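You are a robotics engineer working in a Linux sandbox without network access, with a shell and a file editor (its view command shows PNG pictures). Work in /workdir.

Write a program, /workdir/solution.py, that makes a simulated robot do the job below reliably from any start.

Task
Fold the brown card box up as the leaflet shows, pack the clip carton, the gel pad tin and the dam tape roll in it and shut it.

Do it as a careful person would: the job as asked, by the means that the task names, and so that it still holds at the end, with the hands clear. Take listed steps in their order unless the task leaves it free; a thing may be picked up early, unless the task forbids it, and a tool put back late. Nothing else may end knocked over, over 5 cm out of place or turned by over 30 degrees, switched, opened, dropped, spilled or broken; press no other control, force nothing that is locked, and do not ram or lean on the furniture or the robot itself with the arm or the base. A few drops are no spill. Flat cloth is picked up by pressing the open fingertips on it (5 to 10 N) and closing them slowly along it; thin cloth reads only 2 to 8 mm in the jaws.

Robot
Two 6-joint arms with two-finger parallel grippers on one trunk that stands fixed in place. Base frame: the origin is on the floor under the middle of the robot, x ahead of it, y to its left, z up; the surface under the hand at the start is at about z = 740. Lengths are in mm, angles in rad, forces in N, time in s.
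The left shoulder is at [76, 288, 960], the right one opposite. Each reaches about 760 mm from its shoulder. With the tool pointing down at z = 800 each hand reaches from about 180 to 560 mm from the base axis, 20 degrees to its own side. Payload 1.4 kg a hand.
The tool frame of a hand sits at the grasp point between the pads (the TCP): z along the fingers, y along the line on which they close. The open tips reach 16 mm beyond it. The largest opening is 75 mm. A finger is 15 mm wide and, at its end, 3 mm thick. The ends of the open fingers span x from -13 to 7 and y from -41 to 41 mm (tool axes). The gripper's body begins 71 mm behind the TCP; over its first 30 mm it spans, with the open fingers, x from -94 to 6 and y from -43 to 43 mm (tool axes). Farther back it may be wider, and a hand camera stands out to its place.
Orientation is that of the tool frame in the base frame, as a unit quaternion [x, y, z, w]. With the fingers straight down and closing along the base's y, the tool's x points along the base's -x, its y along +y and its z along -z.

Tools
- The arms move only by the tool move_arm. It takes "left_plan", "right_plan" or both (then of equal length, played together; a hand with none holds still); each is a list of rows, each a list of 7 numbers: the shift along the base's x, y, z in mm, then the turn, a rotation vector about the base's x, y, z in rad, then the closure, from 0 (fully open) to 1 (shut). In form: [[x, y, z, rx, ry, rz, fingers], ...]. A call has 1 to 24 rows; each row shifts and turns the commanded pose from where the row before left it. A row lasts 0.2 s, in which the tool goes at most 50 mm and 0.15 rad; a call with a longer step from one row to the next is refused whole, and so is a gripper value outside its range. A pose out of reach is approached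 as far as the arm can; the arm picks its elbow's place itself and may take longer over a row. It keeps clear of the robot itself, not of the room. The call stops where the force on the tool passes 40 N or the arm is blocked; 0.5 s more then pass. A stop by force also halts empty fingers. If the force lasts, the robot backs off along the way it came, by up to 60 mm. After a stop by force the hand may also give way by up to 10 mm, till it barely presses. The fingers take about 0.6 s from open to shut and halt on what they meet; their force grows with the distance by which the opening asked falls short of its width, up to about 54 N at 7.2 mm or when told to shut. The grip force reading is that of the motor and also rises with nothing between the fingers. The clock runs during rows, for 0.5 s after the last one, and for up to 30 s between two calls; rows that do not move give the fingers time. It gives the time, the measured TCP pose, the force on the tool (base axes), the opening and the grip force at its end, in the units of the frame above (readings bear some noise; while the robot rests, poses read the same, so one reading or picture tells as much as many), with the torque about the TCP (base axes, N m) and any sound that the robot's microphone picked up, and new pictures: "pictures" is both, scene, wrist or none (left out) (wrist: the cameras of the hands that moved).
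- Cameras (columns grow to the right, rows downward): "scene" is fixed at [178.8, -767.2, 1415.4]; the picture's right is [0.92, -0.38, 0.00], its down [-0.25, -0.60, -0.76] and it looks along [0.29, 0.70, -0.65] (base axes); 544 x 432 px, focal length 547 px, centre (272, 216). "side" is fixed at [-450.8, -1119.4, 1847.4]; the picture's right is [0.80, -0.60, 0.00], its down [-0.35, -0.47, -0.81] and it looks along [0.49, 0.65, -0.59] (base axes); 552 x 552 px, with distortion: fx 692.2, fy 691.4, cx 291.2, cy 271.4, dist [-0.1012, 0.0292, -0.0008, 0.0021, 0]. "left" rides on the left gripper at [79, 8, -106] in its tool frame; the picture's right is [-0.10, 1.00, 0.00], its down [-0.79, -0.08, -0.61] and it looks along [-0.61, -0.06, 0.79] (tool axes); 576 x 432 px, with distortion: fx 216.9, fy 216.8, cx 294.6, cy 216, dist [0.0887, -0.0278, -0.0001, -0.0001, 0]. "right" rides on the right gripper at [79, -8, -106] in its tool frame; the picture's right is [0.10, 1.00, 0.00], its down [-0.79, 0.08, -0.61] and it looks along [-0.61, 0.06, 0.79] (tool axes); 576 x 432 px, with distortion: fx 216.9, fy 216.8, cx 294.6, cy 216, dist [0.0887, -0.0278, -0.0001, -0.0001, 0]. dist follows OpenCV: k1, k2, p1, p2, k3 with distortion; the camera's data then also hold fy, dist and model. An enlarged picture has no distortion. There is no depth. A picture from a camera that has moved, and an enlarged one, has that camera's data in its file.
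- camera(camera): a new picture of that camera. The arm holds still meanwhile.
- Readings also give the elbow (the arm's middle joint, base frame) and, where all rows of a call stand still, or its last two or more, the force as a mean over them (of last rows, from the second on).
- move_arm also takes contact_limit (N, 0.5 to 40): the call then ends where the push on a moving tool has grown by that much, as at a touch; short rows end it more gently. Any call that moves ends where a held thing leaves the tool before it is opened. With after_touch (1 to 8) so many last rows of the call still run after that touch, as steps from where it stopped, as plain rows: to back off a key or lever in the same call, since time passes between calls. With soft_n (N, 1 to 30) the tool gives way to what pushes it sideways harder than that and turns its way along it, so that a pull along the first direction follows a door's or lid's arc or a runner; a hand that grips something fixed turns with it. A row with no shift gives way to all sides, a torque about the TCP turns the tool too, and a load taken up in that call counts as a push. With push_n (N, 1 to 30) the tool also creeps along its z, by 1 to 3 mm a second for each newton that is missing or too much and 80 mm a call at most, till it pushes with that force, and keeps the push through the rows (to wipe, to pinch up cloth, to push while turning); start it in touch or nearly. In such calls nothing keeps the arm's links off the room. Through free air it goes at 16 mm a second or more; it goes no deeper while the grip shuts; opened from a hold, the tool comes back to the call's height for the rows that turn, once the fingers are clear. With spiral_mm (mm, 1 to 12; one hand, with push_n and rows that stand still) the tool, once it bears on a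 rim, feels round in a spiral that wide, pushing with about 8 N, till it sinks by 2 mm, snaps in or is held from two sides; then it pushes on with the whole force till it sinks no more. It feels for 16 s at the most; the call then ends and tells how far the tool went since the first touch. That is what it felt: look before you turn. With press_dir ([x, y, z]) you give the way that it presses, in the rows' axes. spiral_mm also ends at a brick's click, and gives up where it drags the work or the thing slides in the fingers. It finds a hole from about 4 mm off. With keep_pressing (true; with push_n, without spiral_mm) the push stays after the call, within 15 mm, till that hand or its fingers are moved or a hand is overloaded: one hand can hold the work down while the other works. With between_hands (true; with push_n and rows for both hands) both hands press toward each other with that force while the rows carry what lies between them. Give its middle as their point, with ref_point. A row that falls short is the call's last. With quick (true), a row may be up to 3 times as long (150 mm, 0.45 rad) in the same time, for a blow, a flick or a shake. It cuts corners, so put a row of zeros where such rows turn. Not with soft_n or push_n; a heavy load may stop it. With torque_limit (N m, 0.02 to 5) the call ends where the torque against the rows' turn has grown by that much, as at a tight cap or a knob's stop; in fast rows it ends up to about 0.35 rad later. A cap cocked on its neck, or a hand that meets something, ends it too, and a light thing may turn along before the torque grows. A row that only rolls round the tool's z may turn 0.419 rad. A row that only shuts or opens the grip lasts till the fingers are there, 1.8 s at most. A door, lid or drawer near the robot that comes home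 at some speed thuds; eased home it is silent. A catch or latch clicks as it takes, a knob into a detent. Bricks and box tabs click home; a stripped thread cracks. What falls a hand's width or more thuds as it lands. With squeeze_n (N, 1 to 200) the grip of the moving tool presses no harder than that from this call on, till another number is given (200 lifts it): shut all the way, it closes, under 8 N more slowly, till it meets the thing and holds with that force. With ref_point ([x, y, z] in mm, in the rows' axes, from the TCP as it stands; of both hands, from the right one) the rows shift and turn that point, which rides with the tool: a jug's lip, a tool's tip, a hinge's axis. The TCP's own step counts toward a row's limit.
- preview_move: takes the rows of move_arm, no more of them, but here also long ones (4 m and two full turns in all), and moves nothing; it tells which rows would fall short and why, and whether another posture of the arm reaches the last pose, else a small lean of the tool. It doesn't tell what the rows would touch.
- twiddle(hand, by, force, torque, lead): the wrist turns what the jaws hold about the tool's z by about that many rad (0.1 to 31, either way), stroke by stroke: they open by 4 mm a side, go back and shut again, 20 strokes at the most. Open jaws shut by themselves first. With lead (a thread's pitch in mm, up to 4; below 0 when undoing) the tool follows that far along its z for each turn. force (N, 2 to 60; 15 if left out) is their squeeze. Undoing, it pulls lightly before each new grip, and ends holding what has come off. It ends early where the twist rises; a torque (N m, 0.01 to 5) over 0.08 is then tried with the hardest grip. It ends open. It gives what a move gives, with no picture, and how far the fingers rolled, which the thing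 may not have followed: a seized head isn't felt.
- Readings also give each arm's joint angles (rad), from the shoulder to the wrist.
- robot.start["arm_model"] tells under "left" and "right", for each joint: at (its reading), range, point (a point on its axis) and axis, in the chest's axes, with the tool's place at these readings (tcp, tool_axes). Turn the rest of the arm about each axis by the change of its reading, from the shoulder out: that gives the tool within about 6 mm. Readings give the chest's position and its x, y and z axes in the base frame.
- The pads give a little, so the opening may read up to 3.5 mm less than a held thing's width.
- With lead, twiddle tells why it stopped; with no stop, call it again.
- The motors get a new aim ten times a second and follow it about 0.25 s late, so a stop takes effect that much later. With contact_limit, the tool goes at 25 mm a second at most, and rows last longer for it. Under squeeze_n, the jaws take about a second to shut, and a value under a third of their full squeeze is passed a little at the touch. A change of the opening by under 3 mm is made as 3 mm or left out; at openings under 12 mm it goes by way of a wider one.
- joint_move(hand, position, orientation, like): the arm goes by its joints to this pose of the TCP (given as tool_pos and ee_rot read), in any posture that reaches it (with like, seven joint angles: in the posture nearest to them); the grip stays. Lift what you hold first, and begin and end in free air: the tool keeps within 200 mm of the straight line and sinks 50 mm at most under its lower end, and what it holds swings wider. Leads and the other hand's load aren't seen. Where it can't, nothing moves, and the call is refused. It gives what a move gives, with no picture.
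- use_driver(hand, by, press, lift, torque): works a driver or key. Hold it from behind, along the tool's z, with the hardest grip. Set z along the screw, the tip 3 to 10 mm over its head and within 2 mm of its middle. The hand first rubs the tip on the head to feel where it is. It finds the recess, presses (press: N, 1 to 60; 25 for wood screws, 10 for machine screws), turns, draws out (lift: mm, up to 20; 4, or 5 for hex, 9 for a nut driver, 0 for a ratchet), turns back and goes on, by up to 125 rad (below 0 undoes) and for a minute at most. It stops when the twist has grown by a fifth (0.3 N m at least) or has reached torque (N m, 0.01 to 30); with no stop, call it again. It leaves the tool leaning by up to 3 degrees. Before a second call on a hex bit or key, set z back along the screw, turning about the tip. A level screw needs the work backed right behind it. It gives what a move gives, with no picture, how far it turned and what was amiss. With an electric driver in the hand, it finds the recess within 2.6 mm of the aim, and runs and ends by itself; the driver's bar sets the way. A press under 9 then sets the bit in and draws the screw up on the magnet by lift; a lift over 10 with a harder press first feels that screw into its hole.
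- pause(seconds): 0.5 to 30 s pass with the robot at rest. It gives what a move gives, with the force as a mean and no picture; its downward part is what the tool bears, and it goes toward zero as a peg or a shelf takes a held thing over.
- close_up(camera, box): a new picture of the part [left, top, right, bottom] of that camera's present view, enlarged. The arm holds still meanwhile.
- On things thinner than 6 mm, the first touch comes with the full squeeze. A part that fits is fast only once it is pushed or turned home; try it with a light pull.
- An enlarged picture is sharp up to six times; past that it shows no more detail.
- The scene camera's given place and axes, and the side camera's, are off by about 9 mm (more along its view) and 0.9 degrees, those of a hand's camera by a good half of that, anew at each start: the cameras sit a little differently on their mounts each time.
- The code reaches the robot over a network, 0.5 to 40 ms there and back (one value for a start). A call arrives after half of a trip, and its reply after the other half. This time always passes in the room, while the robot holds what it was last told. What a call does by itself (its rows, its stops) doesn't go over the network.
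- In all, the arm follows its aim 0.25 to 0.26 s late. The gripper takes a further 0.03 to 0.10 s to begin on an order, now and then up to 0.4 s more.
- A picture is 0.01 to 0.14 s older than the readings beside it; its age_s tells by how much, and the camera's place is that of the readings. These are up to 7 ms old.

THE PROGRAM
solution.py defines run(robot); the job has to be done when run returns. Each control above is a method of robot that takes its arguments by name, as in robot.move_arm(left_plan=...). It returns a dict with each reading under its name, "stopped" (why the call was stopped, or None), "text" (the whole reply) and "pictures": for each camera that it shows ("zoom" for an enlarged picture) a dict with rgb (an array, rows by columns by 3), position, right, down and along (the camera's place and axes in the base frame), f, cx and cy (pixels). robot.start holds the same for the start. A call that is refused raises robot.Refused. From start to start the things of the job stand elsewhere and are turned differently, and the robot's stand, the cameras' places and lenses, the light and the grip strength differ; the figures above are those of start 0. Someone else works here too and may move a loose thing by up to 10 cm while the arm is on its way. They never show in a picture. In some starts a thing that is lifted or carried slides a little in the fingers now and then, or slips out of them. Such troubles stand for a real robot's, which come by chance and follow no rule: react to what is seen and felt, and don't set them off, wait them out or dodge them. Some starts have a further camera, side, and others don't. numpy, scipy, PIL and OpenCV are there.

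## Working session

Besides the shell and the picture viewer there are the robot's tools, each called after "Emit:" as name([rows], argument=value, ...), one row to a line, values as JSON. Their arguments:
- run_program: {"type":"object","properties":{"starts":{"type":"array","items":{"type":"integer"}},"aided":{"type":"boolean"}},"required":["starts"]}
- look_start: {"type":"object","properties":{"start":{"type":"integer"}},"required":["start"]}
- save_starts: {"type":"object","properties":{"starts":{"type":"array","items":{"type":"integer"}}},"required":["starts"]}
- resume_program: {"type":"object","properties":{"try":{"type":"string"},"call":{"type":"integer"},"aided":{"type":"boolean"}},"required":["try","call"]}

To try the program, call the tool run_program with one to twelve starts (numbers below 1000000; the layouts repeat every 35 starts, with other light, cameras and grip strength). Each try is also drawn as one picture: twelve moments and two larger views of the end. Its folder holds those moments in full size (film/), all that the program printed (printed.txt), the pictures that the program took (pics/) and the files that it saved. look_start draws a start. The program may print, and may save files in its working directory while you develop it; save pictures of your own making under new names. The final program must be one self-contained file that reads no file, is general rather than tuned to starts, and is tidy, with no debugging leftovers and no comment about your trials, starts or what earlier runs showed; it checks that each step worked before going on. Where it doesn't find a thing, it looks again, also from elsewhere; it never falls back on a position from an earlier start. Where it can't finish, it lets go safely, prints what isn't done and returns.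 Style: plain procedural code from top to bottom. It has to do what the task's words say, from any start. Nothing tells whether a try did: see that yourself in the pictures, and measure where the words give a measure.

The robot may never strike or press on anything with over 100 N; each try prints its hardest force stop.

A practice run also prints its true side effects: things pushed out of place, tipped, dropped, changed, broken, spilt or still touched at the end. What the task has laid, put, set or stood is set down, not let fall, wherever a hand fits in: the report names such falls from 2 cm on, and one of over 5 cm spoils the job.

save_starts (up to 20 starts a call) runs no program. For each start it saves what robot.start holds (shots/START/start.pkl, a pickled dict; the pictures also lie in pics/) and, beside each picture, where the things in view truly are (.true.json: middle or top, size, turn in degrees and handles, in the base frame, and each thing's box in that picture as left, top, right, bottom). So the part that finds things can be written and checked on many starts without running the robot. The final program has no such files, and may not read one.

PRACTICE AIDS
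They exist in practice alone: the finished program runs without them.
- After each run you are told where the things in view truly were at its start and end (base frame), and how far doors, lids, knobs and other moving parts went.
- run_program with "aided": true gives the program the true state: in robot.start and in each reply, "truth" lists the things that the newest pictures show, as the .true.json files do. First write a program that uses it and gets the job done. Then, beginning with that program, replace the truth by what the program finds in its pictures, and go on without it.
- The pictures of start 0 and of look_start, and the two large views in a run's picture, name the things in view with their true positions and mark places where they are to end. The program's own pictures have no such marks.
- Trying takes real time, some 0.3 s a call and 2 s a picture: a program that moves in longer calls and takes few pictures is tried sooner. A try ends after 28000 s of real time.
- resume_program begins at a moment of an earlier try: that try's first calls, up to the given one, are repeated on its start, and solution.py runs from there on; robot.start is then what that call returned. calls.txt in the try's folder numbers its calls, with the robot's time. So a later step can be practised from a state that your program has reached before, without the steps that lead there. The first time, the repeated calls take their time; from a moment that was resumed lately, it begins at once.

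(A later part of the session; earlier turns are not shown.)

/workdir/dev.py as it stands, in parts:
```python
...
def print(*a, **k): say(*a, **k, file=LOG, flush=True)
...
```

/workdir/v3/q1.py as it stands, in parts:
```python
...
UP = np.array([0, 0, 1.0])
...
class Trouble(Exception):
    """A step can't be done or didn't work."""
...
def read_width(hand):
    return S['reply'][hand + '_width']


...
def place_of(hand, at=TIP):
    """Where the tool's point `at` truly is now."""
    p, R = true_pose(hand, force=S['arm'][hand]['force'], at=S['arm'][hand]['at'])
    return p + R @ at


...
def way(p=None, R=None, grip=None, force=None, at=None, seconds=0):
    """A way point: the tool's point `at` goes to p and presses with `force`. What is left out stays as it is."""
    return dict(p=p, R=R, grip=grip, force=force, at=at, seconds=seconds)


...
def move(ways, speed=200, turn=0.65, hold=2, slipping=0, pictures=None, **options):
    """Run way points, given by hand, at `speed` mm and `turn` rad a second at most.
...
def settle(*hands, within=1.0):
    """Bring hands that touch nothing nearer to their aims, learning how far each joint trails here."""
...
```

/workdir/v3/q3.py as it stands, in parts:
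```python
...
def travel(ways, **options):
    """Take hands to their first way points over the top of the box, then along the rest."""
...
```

Emit:
resume_program(try="105_start199", call=123)

```text
start 199: the program ran to its end; ended at 364 s after 3 calls; force stops 1, the hardest at 40 N; side effects: none; picture: runs/110_start199/film.png
truly, at the start (base frame, mm): brown card box middle [380.0, 81.0, 741.0], turned -52.0 degrees; clip carton middle [694.0, -174.0, 750.0], turned 141.0 degrees; brown card box inside top [381.0, 82.0, 743.0], turned -52.0 degrees; gel pad tin middle [469.0, -201.0, 749.0], turned -180.0 degrees; dam tape roll middle [395.0, 365.0, 749.0], turned -55.0 degrees; brown card box left side middle [312.0, 169.0, 741.0], turned to 0.0 degrees (shut 90.0, open 0.0); brown card box left front ear middle [237.0, 111.0, 741.0], turned to -0.0 degrees (shut 90.0, open 0.0); brown card box left back ear middle [386.0, 226.0, 741.0], turned to 0.0 degrees (shut 90.0, open 0.0); brown card box front wall middle [306.0, 24.0, 741.0], turned to -0.0 degrees (shut 90.0, open 0.0); brown card box wall top middle [284.0, 7.0, 741.0], turned to -0.0 degrees (shut 90.0, open 0.0); brown card box back wall middle [454.0, 138.0, 741.0], turned to -0.0 degrees (shut 90.0, open 0.0); brown card box inner wall middle [262.0, -10.0, 741.0], turned to 0.0 degrees (shut 90.0, open 0.0); brown card box left lid wing middle [466.0, 274.0, 741.0], turned to 0.0 degrees (shut 90.0, open 0.0); brown card box right side middle [448.0, -7.0, 741.0], turned to -0.0 degrees (shut 90.0, open 0.0); brown card box lid middle [525.0, 192.0, 741.0], turned to -0.0 degrees (shut 90.0, open 0.0); brown card box right front ear middle [373.0, -65.0,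 741.0], turned to -0.0 degrees (shut 90.0, open 0.0)
truly, at the end (base frame, mm): brown card box middle [343.0, -10.0, 741.0], turned -90.0 degrees; clip carton middle [438.0, -413.0, 750.0], turned 135.0 degrees; brown card box inside top [345.0, -10.0, 743.0], turned -90.0 degrees; gel pad tin middle [332.0, -411.0, 749.0], turned -180.0 degrees; dam tape roll middle [395.0, 365.0, 749.0], turned -55.0 degrees; brown card box right side middle [343.0, -120.0, 749.0], turned to 17.2 degrees (shut 90.0, open 0.0); brown card box right back ear middle [437.0, -119.0, 749.0], turned to 0.8 degrees (shut 90.0, open 0.0); brown card box right front ear middle [249.0, -120.0, 749.0], turned to 0.8 degrees (shut 90.0, open 0.0); brown card box back wall middle [437.0, -10.0, 742.0], turned to 0.1 degrees (shut 90.0, open 0.0); brown card box front wall middle [249.0, -10.0, 742.0], turned to 0.3 degrees (shut 90.0, open 0.0); brown card box right lid wing middle [529.0, -110.0, 742.0], turned to 0.1 degrees (shut 90.0, open 0.0); brown card box wall top middle [221.0, -10.0, 742.0], turned to -0.0 degrees (shut 90.0, open 0.0); brown card box left side middle [343.0, 80.0, 766.0], turned to 82.2 degrees (shut 90.0, open 0.0); brown card box lid middle [525.0, -9.0, 742.0], turned to -0.2 degrees (shut 90.0, open 0.0); brown card box left back ear middle [436.0, 81.0, 766.0], turned to -0.5 degrees (shut 90.0, open 0.0); brown card box inner wall middle [194.0, -11.0, 742.0], turned to -0.0 degrees (shut 90.0, open 0.0)
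truly, parts that move: brown card box left side turns from 90 (shut) to 0 (open) degrees: 0 at the start, 0 to 139.2 on the way, 82.2 at the end; brown card box left front ear turns from 90 (shut) to 0 (open) degrees: -0 at the start, -9.7 to 0.2 on the way, -0.5 at the end; brown card box left back ear turns from 90 (shut) to 0 (open) degrees: 0 at the start, -9.7 to 0.3 on the way, -0.5 at the end; brown card box front wall turns from 90 (shut) to 0 (open) degrees: -0 at the start, -0 to 0.3 on the way, 0.3 at the end; brown card box wall top turns from 90 (shut) to 0 (open) degrees: -0 at the start, -0 to -0 on the way, -0 at the end; brown card box back wall turns from 90 (shut) to 0 (open) degrees: -0 at the start, -0 to 0.2 on the way, 0.1 at the end; brown card box inner wall turns from 90 (shut) to 0 (open) degrees: 0 at the start, 0 to 0 on the way, -0 at the end; brown card box left lid wing turns from 90 (shut) to 0 (open) degrees: 0 at the start, 0 to 0.2 on the way, 0.2 at the end
[('stopped', 'stopped in row 14 (right hand): the force on the tool passed its limit at 40 N (the readings are from after the stop); the commanded pose is now the measured one'), ('clock', 363.3), ('left_tool_pos', [328.6, 248.8, 902.7]), ('left_ee_rot', [-0.538, 0.701, -0.39, -0.261]), ('left_ft_force', [-0.6, 0.1, -0.5]), ('left_width', 75.2), ('right_tool_pos', [370.1, -98.4, 779.8]), ('right_ee_rot', [-0.084, 0.923, -0.348, 0.144]), ('right_ft_force', [0.9, -0.2, 0.4]), ('right_width', 40.0)]
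```

Emit:
resume_program(try="105_start219", call=266)

```text
start 219: the program ran to its end; ended at 719 s after 3 calls; force stops 1, the hardest at 40 N; side effects: kit box front is still touched; kit box inner is still touched; kit box left side is still touched; picture: runs/111_start219/film.png
truly, at the start (base frame, mm): brown card box middle [475.0, -27.0, 741.0], turned -26.0 degrees; clip carton middle [362.0, -280.0, 750.0], turned -78.0 degrees; brown card box inside top [476.0, -26.0, 743.0], turned -26.0 degrees; gel pad tin middle [541.0, -247.0, 749.0], turned -145.0 degrees; dam tape roll middle [461.0, 353.0, 749.0], turned -136.0 degrees; brown card box inner wall middle [410.0, -161.0, 741.0], turned to 0.0 degrees (shut 90.0, open 0.0); brown card box left back ear middle [417.0, 106.0, 741.0], turned to 0.0 degrees (shut 90.0, open 0.0); brown card box wall top middle [422.0, -136.0, 741.0], turned to -0.0 degrees (shut 90.0, open 0.0); brown card box left side middle [375.0, 22.0, 741.0], turned to -0.0 degrees (shut 90.0, open 0.0); brown card box front wall middle [434.0, -111.0, 741.0], turned to -0.0 degrees (shut 90.0, open 0.0); brown card box left front ear middle [334.0, -63.0, 741.0], turned to -0.0 degrees (shut 90.0, open 0.0); brown card box left lid wing middle [467.0, 183.0, 741.0], turned to 0.0 degrees (shut 90.0, open 0.0); brown card box right front ear middle [533.0, -161.0, 741.0], turned to -0.0 degrees (shut 90.0, open 0.0); brown card box back wall middle [517.0, 57.0, 741.0], turned to -0.0 degrees (shut 90.0, open 0.0); brown card box lid middle [556.0, 137.0, 741.0], turned to -0.0 degrees (shut 90.0, open 0.0); brown card box right side middle [575.0, -76.0, 741.0], turned to -0.0 degrees (shut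 90.0, open 0.0)
truly, at the end (base frame, mm): brown card box middle [361.0, 4.0, 741.0], turned 0.0 degrees; clip carton middle [397.0, -411.0, 750.0], turned -75.0 degrees; brown card box inside top [361.0, 5.0, 743.0], turned 0.0 degrees; gel pad tin middle [501.0, -415.0, 749.0], turned -174.0 degrees; dam tape roll middle [461.0, 353.0, 749.0], turned -136.0 degrees; brown card box inner wall middle [360.0, -59.0, 769.0], turned to 109.5 degrees (shut 90.0, open 0.0); brown card box front wall middle [360.0, -65.0, 766.0], turned to 89.9 degrees (shut 90.0, open 0.0); brown card box wall top middle [360.0, -62.0, 792.0], turned to 70.7 degrees (shut 90.0, open 0.0); brown card box left side middle [275.0, 4.0, 766.0], turned to 91.4 degrees (shut 90.0, open 0.0); brown card box left back ear middle [303.0, 70.0, 765.0], turned to 90.6 degrees (shut 90.0, open 0.0); brown card box left front ear middle [304.0, -62.0, 765.0], turned to 89.6 degrees (shut 90.0, open 0.0); brown card box right front ear middle [418.0, -63.0, 767.0], turned to 89.6 degrees (shut 90.0, open 0.0); brown card box right side middle [448.0, 3.0, 766.0], turned to 88.3 degrees (shut 90.0, open 0.0); brown card box back wall middle [362.0, 98.0, 742.0], turned to 0.1 degrees (shut 90.0, open 0.0); brown card box right back ear middle [421.0, 69.0, 767.0], turned to 90.8 degrees (shut 90.0, open 0.0); brown card box left lid wing middle [262.0, 190.0, 742.0], turned to 0.2 degrees (shut 90.0, open 0.0)
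truly, parts that move: brown card box inner wall turns from 90 (shut) to 0 (open) degrees: 0 at the start, 0 to 109.5 on the way, 109.5 at the end; brown card box left back ear turns from 90 (shut) to 0 (open) degrees: 0 at the start, -8.4 to 153.3 on the way, 90.6 at the end; brown card box wall top turns from 90 (shut) to 0 (open) degrees: -0 at the start, -0.2 to 98.5 on the way, 70.7 at the end; brown card box left side turns from 90 (shut) to 0 (open) degrees: -0 at the start, -0 to 138.6 on the way, 91.4 at the end; brown card box front wall turns from 90 (shut) to 0 (open) degrees: -0 at the start, -2.5 to 90.7 on the way, 89.9 at the end; brown card box left front ear turns from 90 (shut) to 0 (open) degrees: -0 at the start, -8.4 to 153.9 on the way, 89.6 at the end; brown card box left lid wing turns from 90 (shut) to 0 (open) degrees: 0 at the start, 0 to 0.3 on the way, 0.2 at the end; brown card box right front ear turns from 90 (shut) to 0 (open) degrees: -0 at the start, -13.7 to 153.5 on the way, 89.6 at the end
[('stopped', 'stopped in row 2 (right hand): the force on the tool passed its limit at 40 N (the readings are from after the stop); the commanded pose is now the measured one'), ('clock', 719.3), ('left_tool_pos', [269.0, 15.2, 774.4]), ('left_ee_rot', [0.694, 0.661, -0.198, 0.205]), ('left_ft_force', [-0.4, 0.5, 3.4]), ('left_width', 2.1), ('right_tool_pos', [360.0, -70.2, 774.5]), ('right_ee_rot', [0.053, 0.998, -0.015, -0.027]), ('right_ft_force', [1.3, 1.1, 3.3]), ('right_width', 8.5)]
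```

```bash
cd /workdir; sed -n '/^def hold_down/,/^def fold_ear/p' q5.py; sed -n '/^def pinch_walls/,/^def raise_back/p' q5.py
```

```text
def hold_down(hand, place, opening):
    """Press the card onto the table with both fingertips."""
    travel({hand: local(place + 12 * UP, tool(0, -40), closure(opening), at=TIP)})
    move({hand: [local(place + 4 * UP), local(force=-18 * UP)]}, speed=40)


def let_set():
    """Keep a crease bent for a while, so that it springs back less."""
    act('pause', seconds=7)


# ---------------------------------------------------------------- the sides and their ears

def pry_up(name):
    """Raise a flat side wall's edge: one fingertip bears just inside the crease, the other nips the edge and lifts."""
    hand = work_at(name)[0]
    R, opening, spot = tool(90, 4, -18), 62.5, vec(-7.5, 25, 1.5)
    travel({hand: local(spot + 7.5 * UP, R, closure(opening), at=pad_corner(R, opening))})
    settle(hand)
    move({hand: [local(spot), local(force=-20 * UP)]}, speed=30)
    move({hand: local(grip=1)}, hold=6, squeeze_n=12)
    move({hand: local(spot, tool(90, -38, -18), at=pad_corner(R, read_width(hand)))}, turn=0.4, hold=12)
    move({hand: local(spot, tool(90, -22, -18))}, turn=0.4)
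    move({hand: local(spot, grip=closure(70), at=pad_corner(R, 70), force=-3 * UP) | dict(seconds=0.8)}, squeeze_n=200)
    S['box'] = changed(S['box'], **{name: 17})
    lift_off(hand)


def push_over(name):
    """Get a fingertip under a raised side wall and bend it far over, while the other hand holds the base down."""
    def pushing(degrees, force):
        radius, lean = 49.5 * np.interp(degrees, [30, 110], [0.77, 0.68]), np.interp(degrees, [50, 160], [50, 15])
        return local(polar(radius, degrees - 7, 25), tool(90, lean), force=polar(force, degrees + 90))

    (hand, holder), top, force = work_at(name), 150, 2.5
    travel({hand: local([61.5, 25, 8], tool(90, 50), 1, at=TIP)})
    hold_down(holder, vec(-112, 25, 0), 20)
    move({hand: [pushing(degrees, np.interp(degrees, [20, 60], [0, force])) for degrees in (17, 32, 47, 62)]}, speed=40)
    for aim in (80, 100, 120, 136, top, top, top):
        move({hand: pushing(aim, force + 0.3)}, speed=40)
        short = aim - 7 - heading(local_place(hand)[::2])
        force = np.clip(force + 0.15 * short, 1, 10)
        if aim == top and abs(short) < 3:
            break
    let_set()
    move({hand: [pushing(degrees, 0) for degrees in np.linspace(top, 80, 5)] + [local([60, 25, 90])]}, speed=60)
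    S['box'] = changed(S['box'], **{name: 83})
    lift_off(holder)


def fold_ear(name):
def pinch_walls(hand):
    """Close the jaws on both walls, which takes the tabs to their slots, and press down until these click."""
    shut = dict(grip=1)
    move({hand: fork(-7, 13, 0, 8, 2, 2) | shut}, hold=7, slipping=2)
    if read_width(hand) < 5:
        raise Trouble('the jaws did not get both walls')
    for squeeze in (18, 24, 24):
        if S['clicks'] < 2:
            move({hand: way(force=np.zeros(3))}, slipping=2)
            move({hand: [fork(-9.5, z, 0, 12.5, 2, 0) for z in (local_place(hand)[2], 16)]}, slipping=2, squeeze_n=200)
            move({hand: fork(-7, 16, 0, 8, 2, 2) | shut}, hold=4, slipping=2, squeeze_n=squeeze)
        for force in (10, 17, 23):
            if S['clicks'] < 2 and local_place(hand)[2] > 5:
                move({hand: fork(-7, 10, 0, 8, 0, force) | shut}, slipping=2)


def roll_front(name):
    """Raise the front wall and roll it over the ears, while the other hand holds the box."""
    hand, holder = work_at(name)
    bent = angle('wall top') + angle('inner wall') > 45
    raise_front(hand, holder, bent)
    curl_inner_wall(hand, bent)
    pinch_walls(hand)
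    S['box'] = changed(S['box'], front_wall=90, wall_top=78, inner_wall=101, left_side=90, right_side=90,
                       left_front_ear=90, right_front_ear=90)
    let_go(hand, 30, 90)
    let_go(holder, 30, 80)


def press_tabs(name):
    """Press on the rolled wall's top until its tabs have clicked into the base."""
    hand = work_at(name)[0]
    travel({hand: local([-3.5, 0, 56], tool(160), 1, at=TIP)})
    settle(hand)
    move({hand: local([-3.5, 0, 50])}, speed=20)
    for force in (8, 15, 22, 26):
        move({hand: way(force=-force * UP)}, hold=4)
        if S['clicks'] >= 2 and force > 20:
            S['locked'], S['box'] = True, changed(S['box'], front_wall=90, wall_top=90, inner_wall=90)
            break
    lift_off(hand)


# ---------------------------------------------------------------- the back wall and the lid's wings and flap

def raise_back(name):
```

```bash
cd /workdir; python - <<'E'
import glob,re
n=0
for d in sorted(glob.glob('runs/*')):
    try: L=open(d+'/log.txt').read().split('\n')
    except FileNotFoundError: continue
    if int(d.split('/')[1][:3])<85: continue
    n+=1; step=''; ev=[]; prev=None
    for l in L:
        l=l.strip()
        if l.startswith('>'): step=' '.join(l.split()[2:4]); ev=[]
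        elif l.startswith(('Drawing',)): ev.append(l[14:50])
        elif l.startswith('seen'):
            w=l.split(); share=float(w[2]); p=(float(w[3]),float(w[4]))
            if prev and share>0.5 and not step.startswith(('slide','shift','hold_front')) and ((p[0]-prev[0])**2+(p[1]-prev[1])**2)**.5>30: print(d[5:],step,prev,p,ev)
            if share>0.5: prev=p
print(n)
E
python - <<'E'
import glob,re
for d in sorted(glob.glob('/workdir/runs/*')):
    try: L=open(d+'/log.txt').read().split('\n')
    except FileNotFoundError: continue
    if int(d.split('/')[-1][:3])<85: continue
    step=''
    for l in L:
        l=l.strip()
        if l.startswith('>'): step=' '.join(l.split()[2:6])
        if l.startswith('Drawing') and step.startswith(('set_aside','put_in','carry')): print(d.split('/')[-1],step[:26],'|',l[14:90])
E
```

```text
085_start10 roll_front front (355.0, -0.0) (360.0, 45.0) []
085_start10 fold_wing left (374.0, 5.0) (436.0, -145.0) []
085_start13 roll_front front (358.0, 14.0) (360.0, 63.0) []
085_start35 roll_front front (356.0, 1.0) (353.0, 32.0) ['a move was cut short (stopped in row']
085_start40 roll_front front (364.0, 4.0) (371.0, 53.0) []
085_start41 fold_wing left (362.0, 3.0) (441.0, -141.0) []
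086_start17 fold_wing left (348.0, -0.0) (446.0, -137.0) []
089_start74 roll_front front (414.0, -1.0) (416.0, 43.0) ['the inner wall did not go down']
095_start110 fold_wing left (364.0, 3.0) (448.0, -137.0) []
095_start112 fold_wing left (386.0, -2.0) (444.0, -136.0) []
102_start70 set_aside dam (334.0, -3.0) (280.0, -25.0) []
102_start78 set_aside dam (343.0, -4.0) (391.0, 20.0) []
73
085_start35 carry clip carton t | the left hand does not reach [341. 257. 920.]
089_start79 set_aside gel pad tin | the hand missed the gel pad tin
089_start84 carry gel pad tin | the hand missed the gel pad tin
095_start112 carry clip carton t | a move was cut short (stopped in row 10 (right hand): the held thing left th
102_start121 carry clip carton t | the hand missed the clip carton
102_start121 carry gel pad tin | a move was cut short (out of reach)
102_start74 set_aside gel pad tin | the hand missed the gel pad tin
108_start216 set_aside gel pad tin | the hand missed the gel pad tin
108_start216 set_aside gel pad tin | the gel pad tin stood on its edge
```

```bash
cd /workdir; python - <<'E'
s=open('q6.py').read()
old='''        settle(hand)
    except Trouble:
        if read_width(hand) > width - 8:
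            travel({hand: way(p, first, at=np.zeros(3))}, speed=100)
        raise
    move({hand: [way(end), way(force=-1.5 * UP)]}, speed=40)
'''
new='''        settle(hand)
        move({hand: [way(end), way(force=-1.5 * UP)]}, speed=40)
        if place_of(hand, np.zeros(3))[2] > end[2] + 14:
            raise Trouble(f'the {name} does not go down')
    except Trouble:
        if read_width(hand) > width - 8:
            travel({hand: way(p, first, at=np.zeros(3))}, speed=100)
        raise
'''
assert old in s
open('q6.py','w').write(s.replace(old,new))
E
./mk.sh q1.py q2.py q3.py q4.py q7.py q8.py q5.py q6.py; python lint.py | grep -v "^shadow\|^unused local"; python -c "import solution"; wc -l solution.py; cp solution.py final_v4.py; mkdir -p v4; cp q?.py v4/; diff final_v3.py final_v4.py | wc -l
```

```text
unused globals {'run'}
dups set()
long [] blank3 [] trailing []
S keys ['arm', 'axes', 'base', 'box', 'busy', 'cal', 'cams', 'clicks', 'edge', 'lens', 'locked', 'origin', 'reply', 'robot', 'scene', 'spots', 'things', 'tips', 'views']
longest [(23, 'begin'), (25, 'find_tips'), (25, 'sample'), (27, 'fold_ear'), (28, 'carry'), (29, 'align'), (30, 'raise_front'), (44, 'refine')]
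2116 solution.py
77
```

Emit:
run_program(starts=[281,283,286,290,292,295,297,300,303,305,308,311])

```text
start 281: the program ran to its end; ended at 1284 s after 477 calls; force stops 0; side effects: none; picture: runs/112_start281/film.png
truly, at the start (base frame, mm): brown card box middle [490.0, -55.0, 741.0], turned 110.0 degrees; clip carton middle [336.0, -298.0, 750.0], turned 6.0 degrees; brown card box inside top [488.0, -56.0, 743.0], turned 110.0 degrees; gel pad tin middle [553.0, -365.0, 749.0], turned -60.0 degrees; dam tape roll middle [309.0, 32.0, 749.0], turned 104.0 degrees; brown card box left lid wing middle [349.0, -212.0, 741.0], turned to 0.0 degrees (shut 90.0, open 0.0); brown card box lid middle [318.0, -117.0, 741.0], turned to -0.0 degrees (shut 90.0, open 0.0); brown card box lid flap middle [239.0, -145.0, 741.0], turned to 0.0 degrees (shut 90.0, open 0.0); brown card box left back ear middle [440.0, -191.0, 741.0], turned to 0.0 degrees (shut 90.0, open 0.0); brown card box back wall middle [402.0, -87.0, 741.0], turned to -0.0 degrees (shut 90.0, open 0.0); brown card box right lid wing middle [281.0, -23.0, 741.0], turned to 0.0 degrees (shut 90.0, open 0.0); brown card box left side middle [527.0, -160.0, 741.0], turned to -0.0 degrees (shut 90.0, open 0.0); brown card box right back ear middle [365.0, 18.0, 741.0], turned to 0.0 degrees (shut 90.0, open 0.0); brown card box right side middle [452.0, 50.0, 741.0], turned to -0.0 degrees (shut 90.0, open 0.0); brown card box left front ear middle [617.0, -127.0, 741.0], turned to -0.0 degrees (shut 90.0, open 0.0); brown card box front wall middle [578.0, -23.0, 741.0], turned to -0.0 degrees (shut 90.0, open 0.0)
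truly, at the end (base frame, mm): brown card box middle [379.0, -26.0, 741.0], turned -1.0 degrees; clip carton middle [425.0, -31.0, 753.0], turned 89.0 degrees; brown card box inside top [379.0, -24.0, 743.0], turned -1.0 degrees; gel pad tin middle [368.0, 1.0, 752.0], turned -60.0 degrees; dam tape roll middle [330.0, -45.0, 752.0], turned 102.0 degrees; brown card box left front ear middle [320.0, -91.0, 766.0], turned to 89.6 degrees (shut 90.0, open 0.0); brown card box wall top middle [377.0, -92.0, 791.0], turned to 89.3 degrees (shut 90.0, open 0.0); brown card box front wall middle [377.0, -95.0, 766.0], turned to 89.4 degrees (shut 90.0, open 0.0); brown card box inner wall middle [377.0, -88.0, 766.0], turned to 89.9 degrees (shut 90.0, open 0.0); brown card box lid flap middle [377.0, -84.0, 769.0], turned to 87.1 degrees (shut 90.0, open 0.0); brown card box left back ear middle [320.0, 41.0, 766.0], turned to 89.4 degrees (shut 90.0, open 0.0); brown card box back wall middle [380.0, 44.0, 766.0], turned to 87.8 degrees (shut 90.0, open 0.0); brown card box left side middle [292.0, -24.0, 766.0], turned to 89.3 degrees (shut 90.0, open 0.0); brown card box left lid wing middle [296.0, -21.0, 772.0], turned to 88.4 degrees (shut 90.0, open 0.0); brown card box lid middle [379.0, -19.0, 790.0], turned to 92.7 degrees (shut 90.0, open 0.0); brown card box right back ear middle [439.0, 39.0, 766.0], turned to 89.4 degrees (shut 90.0, open 0.0)
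truly, parts that move: brown card box left lid wing turns from 90 (shut) to 0 (open) degrees: 0 at the start, -0.1 to 150.1 on the way, 88.4 at the end; brown card box lid turns from 90 (shut) to 0 (open) degrees: -0 at the start, -1 to 92.7 on the way, 92.7 at the end; brown card box lid flap turns from 90 (shut) to 0 (open) degrees: 0 at the start, -15.7 to 114.8 on the way, 87.1 at the end; brown card box left back ear turns from 90 (shut) to 0 (open) degrees: 0 at the start, -7.9 to 154.3 on the way, 89.4 at the end; brown card box back wall turns from 90 (shut) to 0 (open) degrees: -0 at the start, -1 to 90.5 on the way, 87.8 at the end; brown card box right lid wing turns from 90 (shut) to 0 (open) degrees: 0 at the start, -0.5 to 151.2 on the way, 88.7 at the end; brown card box left side turns from 90 (shut) to 0 (open) degrees: -0 at the start, -0 to 138.4 on the way, 89.3 at the end; brown card box right back ear turns from 90 (shut) to 0 (open) degrees: 0 at the start, -12.4 to 153.7 on the way, 89.4 at the end
The box is folded, packed and shut.

start 283: the program ran to its end; ended at 1183 s after 440 calls; force stops 0; side effects: none; picture: runs/112_start283/film.png
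truly, at the start (base frame, mm): brown card box middle [315.0, 111.0, 741.0], turned -98.0 degrees; clip carton middle [367.0, -287.0, 750.0], turned -19.0 degrees; brown card box inside top [317.0, 111.0, 743.0], turned -98.0 degrees; gel pad tin middle [457.0, -134.0, 749.0], turned -148.0 degrees; dam tape roll middle [415.0, 521.0, 749.0], turned -67.0 degrees; brown card box right side middle [299.0, 1.0, 741.0], turned to 0.0 degrees (shut 90.0, open 0.0); brown card box right back ear middle [392.0, -12.0, 741.0], turned to 0.0 degrees (shut 90.0, open 0.0); brown card box right front ear middle [205.0, 14.0, 741.0], turned to -0.0 degrees (shut 90.0, open 0.0); brown card box left side middle [331.0, 221.0, 741.0], turned to 0.0 degrees (shut 90.0, open 0.0); brown card box left front ear middle [237.0, 234.0, 741.0], turned to -0.0 degrees (shut 90.0, open 0.0); brown card box right lid wing middle [484.0, -15.0, 741.0], turned to 0.0 degrees (shut 90.0, open 0.0); brown card box left back ear middle [423.0, 208.0, 741.0], turned to 0.0 degrees (shut 90.0, open 0.0); brown card box back wall middle [408.0, 98.0, 741.0], turned to -0.0 degrees (shut 90.0, open 0.0); brown card box front wall middle [222.0, 124.0, 741.0], turned to -0.0 degrees (shut 90.0, open 0.0); brown card box wall top middle [195.0, 128.0, 741.0], turned to -0.0 degrees (shut 90.0, open 0.0); brown card box inner wall middle [167.0, 132.0, 741.0], turned to -0.0 degrees (shut 90.0, open 0.0)
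truly, at the end (base frame, mm): brown card box middle [387.0, -32.0, 741.0], turned -2.0 degrees; clip carton middle [434.0, -34.0, 753.0], turned 88.0 degrees; brown card box inside top [387.0, -30.0, 743.0], turned -2.0 degrees; gel pad tin middle [376.0, -8.0, 752.0], turned 177.0 degrees; dam tape roll middle [340.0, -53.0, 752.0], turned -67.0 degrees; brown card box left front ear middle [328.0, -96.0, 766.0], turned to 89.6 degrees (shut 90.0, open 0.0); brown card box wall top middle [385.0, -98.0, 791.0], turned to 88.5 degrees (shut 90.0, open 0.0); brown card box front wall middle [385.0, -101.0, 766.0], turned to 89.4 degrees (shut 90.0, open 0.0); brown card box inner wall middle [385.0, -94.0, 767.0], turned to 90.6 degrees (shut 90.0, open 0.0); brown card box lid flap middle [385.0, -90.0, 770.0], turned to 86.8 degrees (shut 90.0, open 0.0); brown card box right front ear middle [442.0, -100.0, 766.0], turned to 89.6 degrees (shut 90.0, open 0.0); brown card box left back ear middle [331.0, 36.0, 766.0], turned to 89.5 degrees (shut 90.0, open 0.0); brown card box back wall middle [390.0, 38.0, 766.0], turned to 87.4 degrees (shut 90.0, open 0.0); brown card box left side middle [301.0, -29.0, 766.0], turned to 90.9 degrees (shut 90.0, open 0.0); brown card box left lid wing middle [305.0, -25.0, 772.0], turned to 88.7 degrees (shut 90.0, open 0.0); brown card box lid middle [387.0, -25.0, 790.0], turned to 92.8 degrees (shut 90.0, open 0.0)
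truly, parts that move: brown card box right side turns from 90 (shut) to 0 (open) degrees: 0 at the start, 0 to 139.9 on the way, 89.3 at the end; brown card box right back ear turns from 90 (shut) to 0 (open) degrees: 0 at the start, -11.1 to 152 on the way, 89.4 at the end; brown card box right front ear turns from 90 (shut) to 0 (open) degrees: -0 at the start, -11.1 to 154.4 on the way, 89.6 at the end; brown card box left side turns from 90 (shut) to 0 (open) degrees: 0 at the start, 0 to 140 on the way, 90.9 at the end; brown card box left front ear turns from 90 (shut) to 0 (open) degrees: -0 at the start, -11.3 to 153.5 on the way, 89.6 at the end; brown card box right lid wing turns from 90 (shut) to 0 (open) degrees: 0 at the start, -0.2 to 150.8 on the way, 88.5 at the end; brown card box left back ear turns from 90 (shut) to 0 (open) degrees: 0 at the start, -11.3 to 153.4 on the way, 89.5 at the end; brown card box back wall turns from 90 (shut) to 0 (open) degrees: -0 at the start, -1.1 to 90.5 on the way, 87.4 at the end
The box is folded, packed and shut.

start 286: the program ran to its end; ended at 1482 s after 593 calls; force stops 0; side effects: none; picture: runs/112_start286/film.png
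truly, at the start (base frame, mm): brown card box middle [500.0, -35.0, 741.0], turned -135.0 degrees; clip carton middle [419.0, -306.0, 750.0], turned 60.0 degrees; brown card box inside top [501.0, -36.0, 743.0], turned -135.0 degrees; gel pad tin middle [429.0, -201.0, 749.0], turned -110.0 degrees; dam tape roll middle [456.0, 244.0, 749.0], turned -59.0 degrees; brown card box inner wall middle [395.0, 71.0, 741.0], turned to 0.0 degrees (shut 90.0, open 0.0); brown card box right front ear middle [354.0, -46.0, 741.0], turned to -0.0 degrees (shut 90.0, open 0.0); brown card box wall top middle [414.0, 51.0, 741.0], turned to -0.0 degrees (shut 90.0, open 0.0); brown card box front wall middle [434.0, 31.0, 741.0], turned to -0.0 degrees (shut 90.0, open 0.0); brown card box right side middle [421.0, -113.0, 741.0], turned to -0.0 degrees (shut 90.0, open 0.0); brown card box left front ear middle [512.0, 110.0, 741.0], turned to -0.0 degrees (shut 90.0, open 0.0); brown card box left side middle [579.0, 43.0, 741.0], turned to -0.0 degrees (shut 90.0, open 0.0); brown card box right back ear middle [487.0, -180.0, 741.0], turned to 0.0 degrees (shut 90.0, open 0.0); brown card box back wall middle [566.0, -102.0, 741.0], turned to -0.0 degrees (shut 90.0, open 0.0); brown card box left back ear middle [644.0, -23.0, 741.0], turned to 0.0 degrees (shut 90.0, open 0.0)
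truly, at the end (base frame, mm): brown card box middle [380.0, -25.0, 741.0], turned -2.0 degrees; clip carton middle [425.0, -28.0, 753.0], turned 89.0 degrees; brown card box inside top [380.0, -24.0, 743.0], turned -2.0 degrees; gel pad tin middle [370.0, 3.0, 752.0], turned -105.0 degrees; dam tape roll middle [330.0, -44.0, 752.0], turned -61.0 degrees; brown card box wall top middle [377.0, -91.0, 791.0], turned to 88.7 degrees (shut 90.0, open 0.0); brown card box left front ear middle [320.0, -89.0, 766.0], turned to 89.6 degrees (shut 90.0, open 0.0); brown card box front wall middle [377.0, -95.0, 766.0], turned to 89.4 degrees (shut 90.0, open 0.0); brown card box inner wall middle [377.0, -87.0, 767.0], turned to 90.4 degrees (shut 90.0, open 0.0); brown card box lid flap middle [378.0, -83.0, 769.0], turned to 86.6 degrees (shut 90.0, open 0.0); brown card box right front ear middle [435.0, -94.0, 766.0], turned to 89.6 degrees (shut 90.0, open 0.0); brown card box left back ear middle [324.0, 43.0, 766.0], turned to 89.5 degrees (shut 90.0, open 0.0); brown card box back wall middle [383.0, 45.0, 766.0], turned to 87.4 degrees (shut 90.0, open 0.0); brown card box left side middle [294.0, -22.0, 766.0], turned to 90.8 degrees (shut 90.0, open 0.0); brown card box left lid wing middle [298.0, -17.0, 772.0], turned to 88.6 degrees (shut 90.0, open 0.0); brown card box lid middle [380.0, -18.0, 790.0], turned to 93.0 degrees (shut 90.0, open 0.0)
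truly, parts that move: brown card box inner wall turns from 90 (shut) to 0 (open) degrees: 0 at the start, 0 to 112.1 on the way, 90.4 at the end; brown card box right front ear turns from 90 (shut) to 0 (open) degrees: -0 at the start, -10 to 154.3 on the way, 89.6 at the end; brown card box wall top turns from 90 (shut) to 0 (open) degrees: -0 at the start, -0.5 to 98.8 on the way, 88.7 at the end; brown card box front wall turns from 90 (shut) to 0 (open) degrees: -0 at the start, -1.3 to 91.3 on the way, 89.4 at the end; brown card box right side turns from 90 (shut) to 0 (open) degrees: -0 at the start, -0 to 139.4 on the way, 89.3 at the end; brown card box left front ear turns from 90 (shut) to 0 (open) degrees: -0 at the start, -9.4 to 153.7 on the way, 89.6 at the end; brown card box left side turns from 90 (shut) to 0 (open) degrees: -0 at the start, -0 to 139.1 on the way, 90.8 at the end; brown card box right back ear turns from 90 (shut) to 0 (open) degrees: 0 at the start, -9.9 to 154.5 on the way, 89.4 at the end
The box is folded, packed and shut.

start 290: the program ran to its end; ended at 1191 s after 436 calls; force stops 0; side effects: none; picture: runs/112_start290/film.png
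truly, at the start (base frame, mm): brown card box middle [294.0, 112.0, 741.0], turned -95.0 degrees; clip carton middle [276.0, -170.0, 750.0], turned 13.0 degrees; brown card box inside top [296.0, 112.0, 743.0], turned -95.0 degrees; gel pad tin middle [395.0, -113.0, 749.0], turned -55.0 degrees; dam tape roll middle [415.0, 322.0, 749.0], turned -111.0 degrees; brown card box left side middle [303.0, 223.0, 741.0], turned to 0.0 degrees (shut 90.0, open 0.0); brown card box left back ear middle [396.0, 215.0, 741.0], turned to 0.0 degrees (shut 90.0, open 0.0); brown card box left front ear middle [208.0, 230.0, 741.0], turned to -0.0 degrees (shut 90.0, open 0.0); brown card box right side middle [285.0, 1.0, 741.0], turned to 0.0 degrees (shut 90.0, open 0.0); brown card box back wall middle [387.0, 104.0, 741.0], turned to -0.0 degrees (shut 90.0, open 0.0); brown card box front wall middle [200.0, 119.0, 741.0], turned to -0.0 degrees (shut 90.0, open 0.0); brown card box right front ear middle [190.0, 9.0, 741.0], turned to -0.0 degrees (shut 90.0, open 0.0); brown card box right back ear middle [378.0, -6.0, 741.0], turned to 0.0 degrees (shut 90.0, open 0.0); brown card box wall top middle [173.0, 122.0, 741.0], turned to -0.0 degrees (shut 90.0, open 0.0); brown card box left lid wing middle [487.0, 197.0, 741.0], turned to 0.0 degrees (shut 90.0, open 0.0); brown card box inner wall middle [145.0, 124.0, 741.0], turned to -0.0 degrees (shut 90.0, open 0.0)
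truly, at the end (base frame, mm): brown card box middle [387.0, -22.0, 741.0], turned -1.0 degrees; clip carton middle [433.0, -24.0, 753.0], turned 90.0 degrees; brown card box inside top [387.0, -20.0, 743.0], turned -1.0 degrees; gel pad tin middle [374.0, 5.0, 752.0], turned -71.0 degrees; dam tape roll middle [336.0, -37.0, 752.0], turned -111.0 degrees; brown card box left front ear middle [329.0, -87.0, 766.0], turned to 89.6 degrees (shut 90.0, open 0.0); brown card box wall top middle [386.0, -88.0, 790.0], turned to 91.0 degrees (shut 90.0, open 0.0); brown card box front wall middle [386.0, -91.0, 766.0], turned to 89.4 degrees (shut 90.0, open 0.0); brown card box inner wall middle [386.0, -84.0, 766.0], turned to 88.2 degrees (shut 90.0, open 0.0); brown card box lid flap middle [386.0, -79.0, 768.0], turned to 86.1 degrees (shut 90.0, open 0.0); brown card box right front ear middle [444.0, -88.0, 766.0], turned to 89.6 degrees (shut 90.0, open 0.0); brown card box left back ear middle [328.0, 45.0, 766.0], turned to 89.4 degrees (shut 90.0, open 0.0); brown card box back wall middle [387.0, 48.0, 766.0], turned to 87.5 degrees (shut 90.0, open 0.0); brown card box left side middle [300.0, -21.0, 766.0], turned to 89.4 degrees (shut 90.0, open 0.0); brown card box left lid wing middle [304.0, -16.0, 771.0], turned to 88.1 degrees (shut 90.0, open 0.0); brown card box lid middle [387.0, -15.0, 789.0], turned to 93.6 degrees (shut 90.0, open 0.0)
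truly, parts that move: brown card box left side turns from 90 (shut) to 0 (open) degrees: 0 at the start, 0 to 138.8 on the way, 89.4 at the end; brown card box left back ear turns from 90 (shut) to 0 (open) degrees: 0 at the start, -8.8 to 154.1 on the way, 89.4 at the end; brown card box left front ear turns from 90 (shut) to 0 (open) degrees: -0 at the start, -8.8 to 154 on the way, 89.6 at the end; brown card box right side turns from 90 (shut) to 0 (open) degrees: 0 at the start, 0 to 140.2 on the way, 89.4 at the end; brown card box back wall turns from 90 (shut) to 0 (open) degrees: -0 at the start, -0.5 to 90.5 on the way, 87.5 at the end; brown card box front wall turns from 90 (shut) to 0 (open) degrees: -0 at the start, -1.9 to 91.3 on the way, 89.4 at the end; brown card box right front ear turns from 90 (shut) to 0 (open) degrees: -0 at the start, -11.8 to 151.9 on the way, 89.6 at the end; brown card box right back ear turns from 90 (shut) to 0 (open) degrees: 0 at the start, -11.8 to 154 on the way, 89.4 at the end
The box is folded, packed and shut.

start 292: the program ran to its end; ended at 1267 s after 471 calls; force stops 1, the hardest at 40 N; side effects: none; picture: runs/112_start292/film.png
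truly, at the start (base frame, mm): brown card box middle [316.0, -39.0, 741.0], turned -86.0 degrees; clip carton middle [433.0, -305.0, 750.0], turned 31.0 degrees; brown card box inside top [318.0, -39.0, 743.0], turned -86.0 degrees; gel pad tin middle [323.0, -341.0, 749.0], turned -97.0 degrees; dam tape roll middle [405.0, 160.0, 749.0], turned -166.0 degrees; brown card box left side middle [308.0, 72.0, 741.0], turned to 0.0 degrees (shut 90.0, open 0.0); brown card box front wall middle [223.0, -46.0, 741.0], turned to -0.0 degrees (shut 90.0, open 0.0); brown card box left front ear middle [214.0, 65.0, 741.0], turned to -0.0 degrees (shut 90.0, open 0.0); brown card box wall top middle [195.0, -48.0, 741.0], turned to -0.0 degrees (shut 90.0, open 0.0); brown card box inner wall middle [168.0, -50.0, 741.0], turned to -0.0 degrees (shut 90.0, open 0.0); brown card box back wall middle [410.0, -33.0, 741.0], turned to -0.0 degrees (shut 90.0, open 0.0); brown card box left back ear middle [401.0, 78.0, 741.0], turned to 0.0 degrees (shut 90.0, open 0.0); brown card box right side middle [324.0, -150.0, 741.0], turned to 0.0 degrees (shut 90.0, open 0.0); brown card box right front ear middle [229.0, -157.0, 741.0], turned to -0.0 degrees (shut 90.0, open 0.0); brown card box right back ear middle [417.0, -143.0, 741.0], turned to 0.0 degrees (shut 90.0, open 0.0); brown card box lid middle [498.0, -26.0, 741.0], turned to -0.0 degrees (shut 90.0, open 0.0)
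truly, at the end (base frame, mm): brown card box middle [377.0, -26.0, 741.0], turned -2.0 degrees; clip carton middle [424.0, -24.0, 753.0], turned 88.0 degrees; brown card box inside top [377.0, -24.0, 743.0], turned -2.0 degrees; gel pad tin middle [365.0, 1.0, 752.0], turned -68.0 degrees; dam tape roll middle [332.0, -42.0, 752.0], turned -169.0 degrees; brown card box left front ear middle [318.0, -90.0, 766.0], turned to 89.6 degrees (shut 90.0, open 0.0); brown card box wall top middle [375.0, -92.0, 791.0], turned to 89.8 degrees (shut 90.0, open 0.0); brown card box front wall middle [375.0, -95.0, 766.0], turned to 89.4 degrees (shut 90.0, open 0.0); brown card box inner wall middle [375.0, -88.0, 766.0], turned to 89.4 degrees (shut 90.0, open 0.0); brown card box lid flap middle [376.0, -83.0, 772.0], turned to 87.5 degrees (shut 90.0, open 0.0); brown card box right front ear middle [433.0, -93.0, 766.0], turned to 89.6 degrees (shut 90.0, open 0.0); brown card box left back ear middle [320.0, 42.0, 766.0], turned to 89.4 degrees (shut 90.0, open 0.0); brown card box back wall middle [379.0, 45.0, 766.0], turned to 87.4 degrees (shut 90.0, open 0.0); brown card box left side middle [291.0, -23.0, 766.0], turned to 89.3 degrees (shut 90.0, open 0.0); brown card box left lid wing middle [295.0, -19.0, 773.0], turned to 88.4 degrees (shut 90.0, open 0.0); brown card box lid middle [378.0, -18.0, 791.0], turned to 92.1 degrees (shut 90.0, open 0.0)
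truly, parts that move: brown card box left side turns from 90 (shut) to 0 (open) degrees: 0 at the start, -0.1 to 139.9 on the way, 89.3 at the end; brown card box front wall turns from 90 (shut) to 0 (open) degrees: -0 at the start, -1.6 to 91 on the way, 89.4 at the end; brown card box left front ear turns from 90 (shut) to 0 (open) degrees: -0 at the start, -11.1 to 154 on the way, 89.6 at the end; brown card box wall top turns from 90 (shut) to 0 (open) degrees: -0 at the start, -0.2 to 98.2 on the way, 89.8 at the end; brown card box inner wall turns from 90 (shut) to 0 (open) degrees: -0 at the start, -0 to 109.4 on the way, 89.4 at the end; brown card box back wall turns from 90 (shut) to 0 (open) degrees: -0 at the start, -1.1 to 90.5 on the way, 87.4 at the end; brown card box left back ear turns from 90 (shut) to 0 (open) degrees: 0 at the start, -11 to 153.5 on the way, 89.4 at the end; brown card box right side turns from 90 (shut) to 0 (open) degrees: 0 at the start, 0 to 140.1 on the way, 89.3 at the end
Drawing back: a move was cut short (stopped in row 1 (left hand): the force on the tool passed its limit at 40 N (the readings are from after the stop); the commanded pose is now the measured one)
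Drawing back: a move was cut short (stopped in row 9 (right hand): the held thing left the tool; the commanded pose is now the measured one)
The box is folded, packed and shut.

start 295: the program ran to its end; ended at 1244 s after 464 calls; force stops 1, the hardest at 40 N; side effects: none; picture: runs/112_start295/film.png
truly, at the start (base frame, mm): brown card box middle [396.0, 35.0, 741.0], turned -13.0 degrees; clip carton middle [259.0, -199.0, 750.0], turned -35.0 degrees; brown card box inside top [396.0, 37.0, 743.0], turned -13.0 degrees; gel pad tin middle [375.0, -267.0, 749.0], turned 139.0 degrees; dam tape roll middle [257.0, 340.0, 749.0], turned -87.0 degrees; brown card box left back ear middle [309.0, 151.0, 741.0], turned to 0.0 degrees (shut 90.0, open 0.0); brown card box left side middle [287.0, 61.0, 741.0], turned to -0.0 degrees (shut 90.0, open 0.0); brown card box back wall middle [417.0, 127.0, 741.0], turned to -0.0 degrees (shut 90.0, open 0.0); brown card box left lid wing middle [340.0, 239.0, 741.0], turned to 0.0 degrees (shut 90.0, open 0.0); brown card box inner wall middle [362.0, -110.0, 741.0], turned to 0.0 degrees (shut 90.0, open 0.0); brown card box wall top middle [368.0, -83.0, 741.0], turned to -0.0 degrees (shut 90.0, open 0.0); brown card box left front ear middle [266.0, -32.0, 741.0], turned to -0.0 degrees (shut 90.0, open 0.0); brown card box front wall middle [374.0, -56.0, 741.0], turned to -0.0 degrees (shut 90.0, open 0.0); brown card box lid middle [437.0, 213.0, 741.0], turned to -0.0 degrees (shut 90.0, open 0.0); brown card box right back ear middle [525.0, 101.0, 741.0], turned to 0.0 degrees (shut 90.0, open 0.0); brown card box right front ear middle [482.0, -83.0, 741.0], turned to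 -0.0 degrees (shut 90.0, open 0.0)
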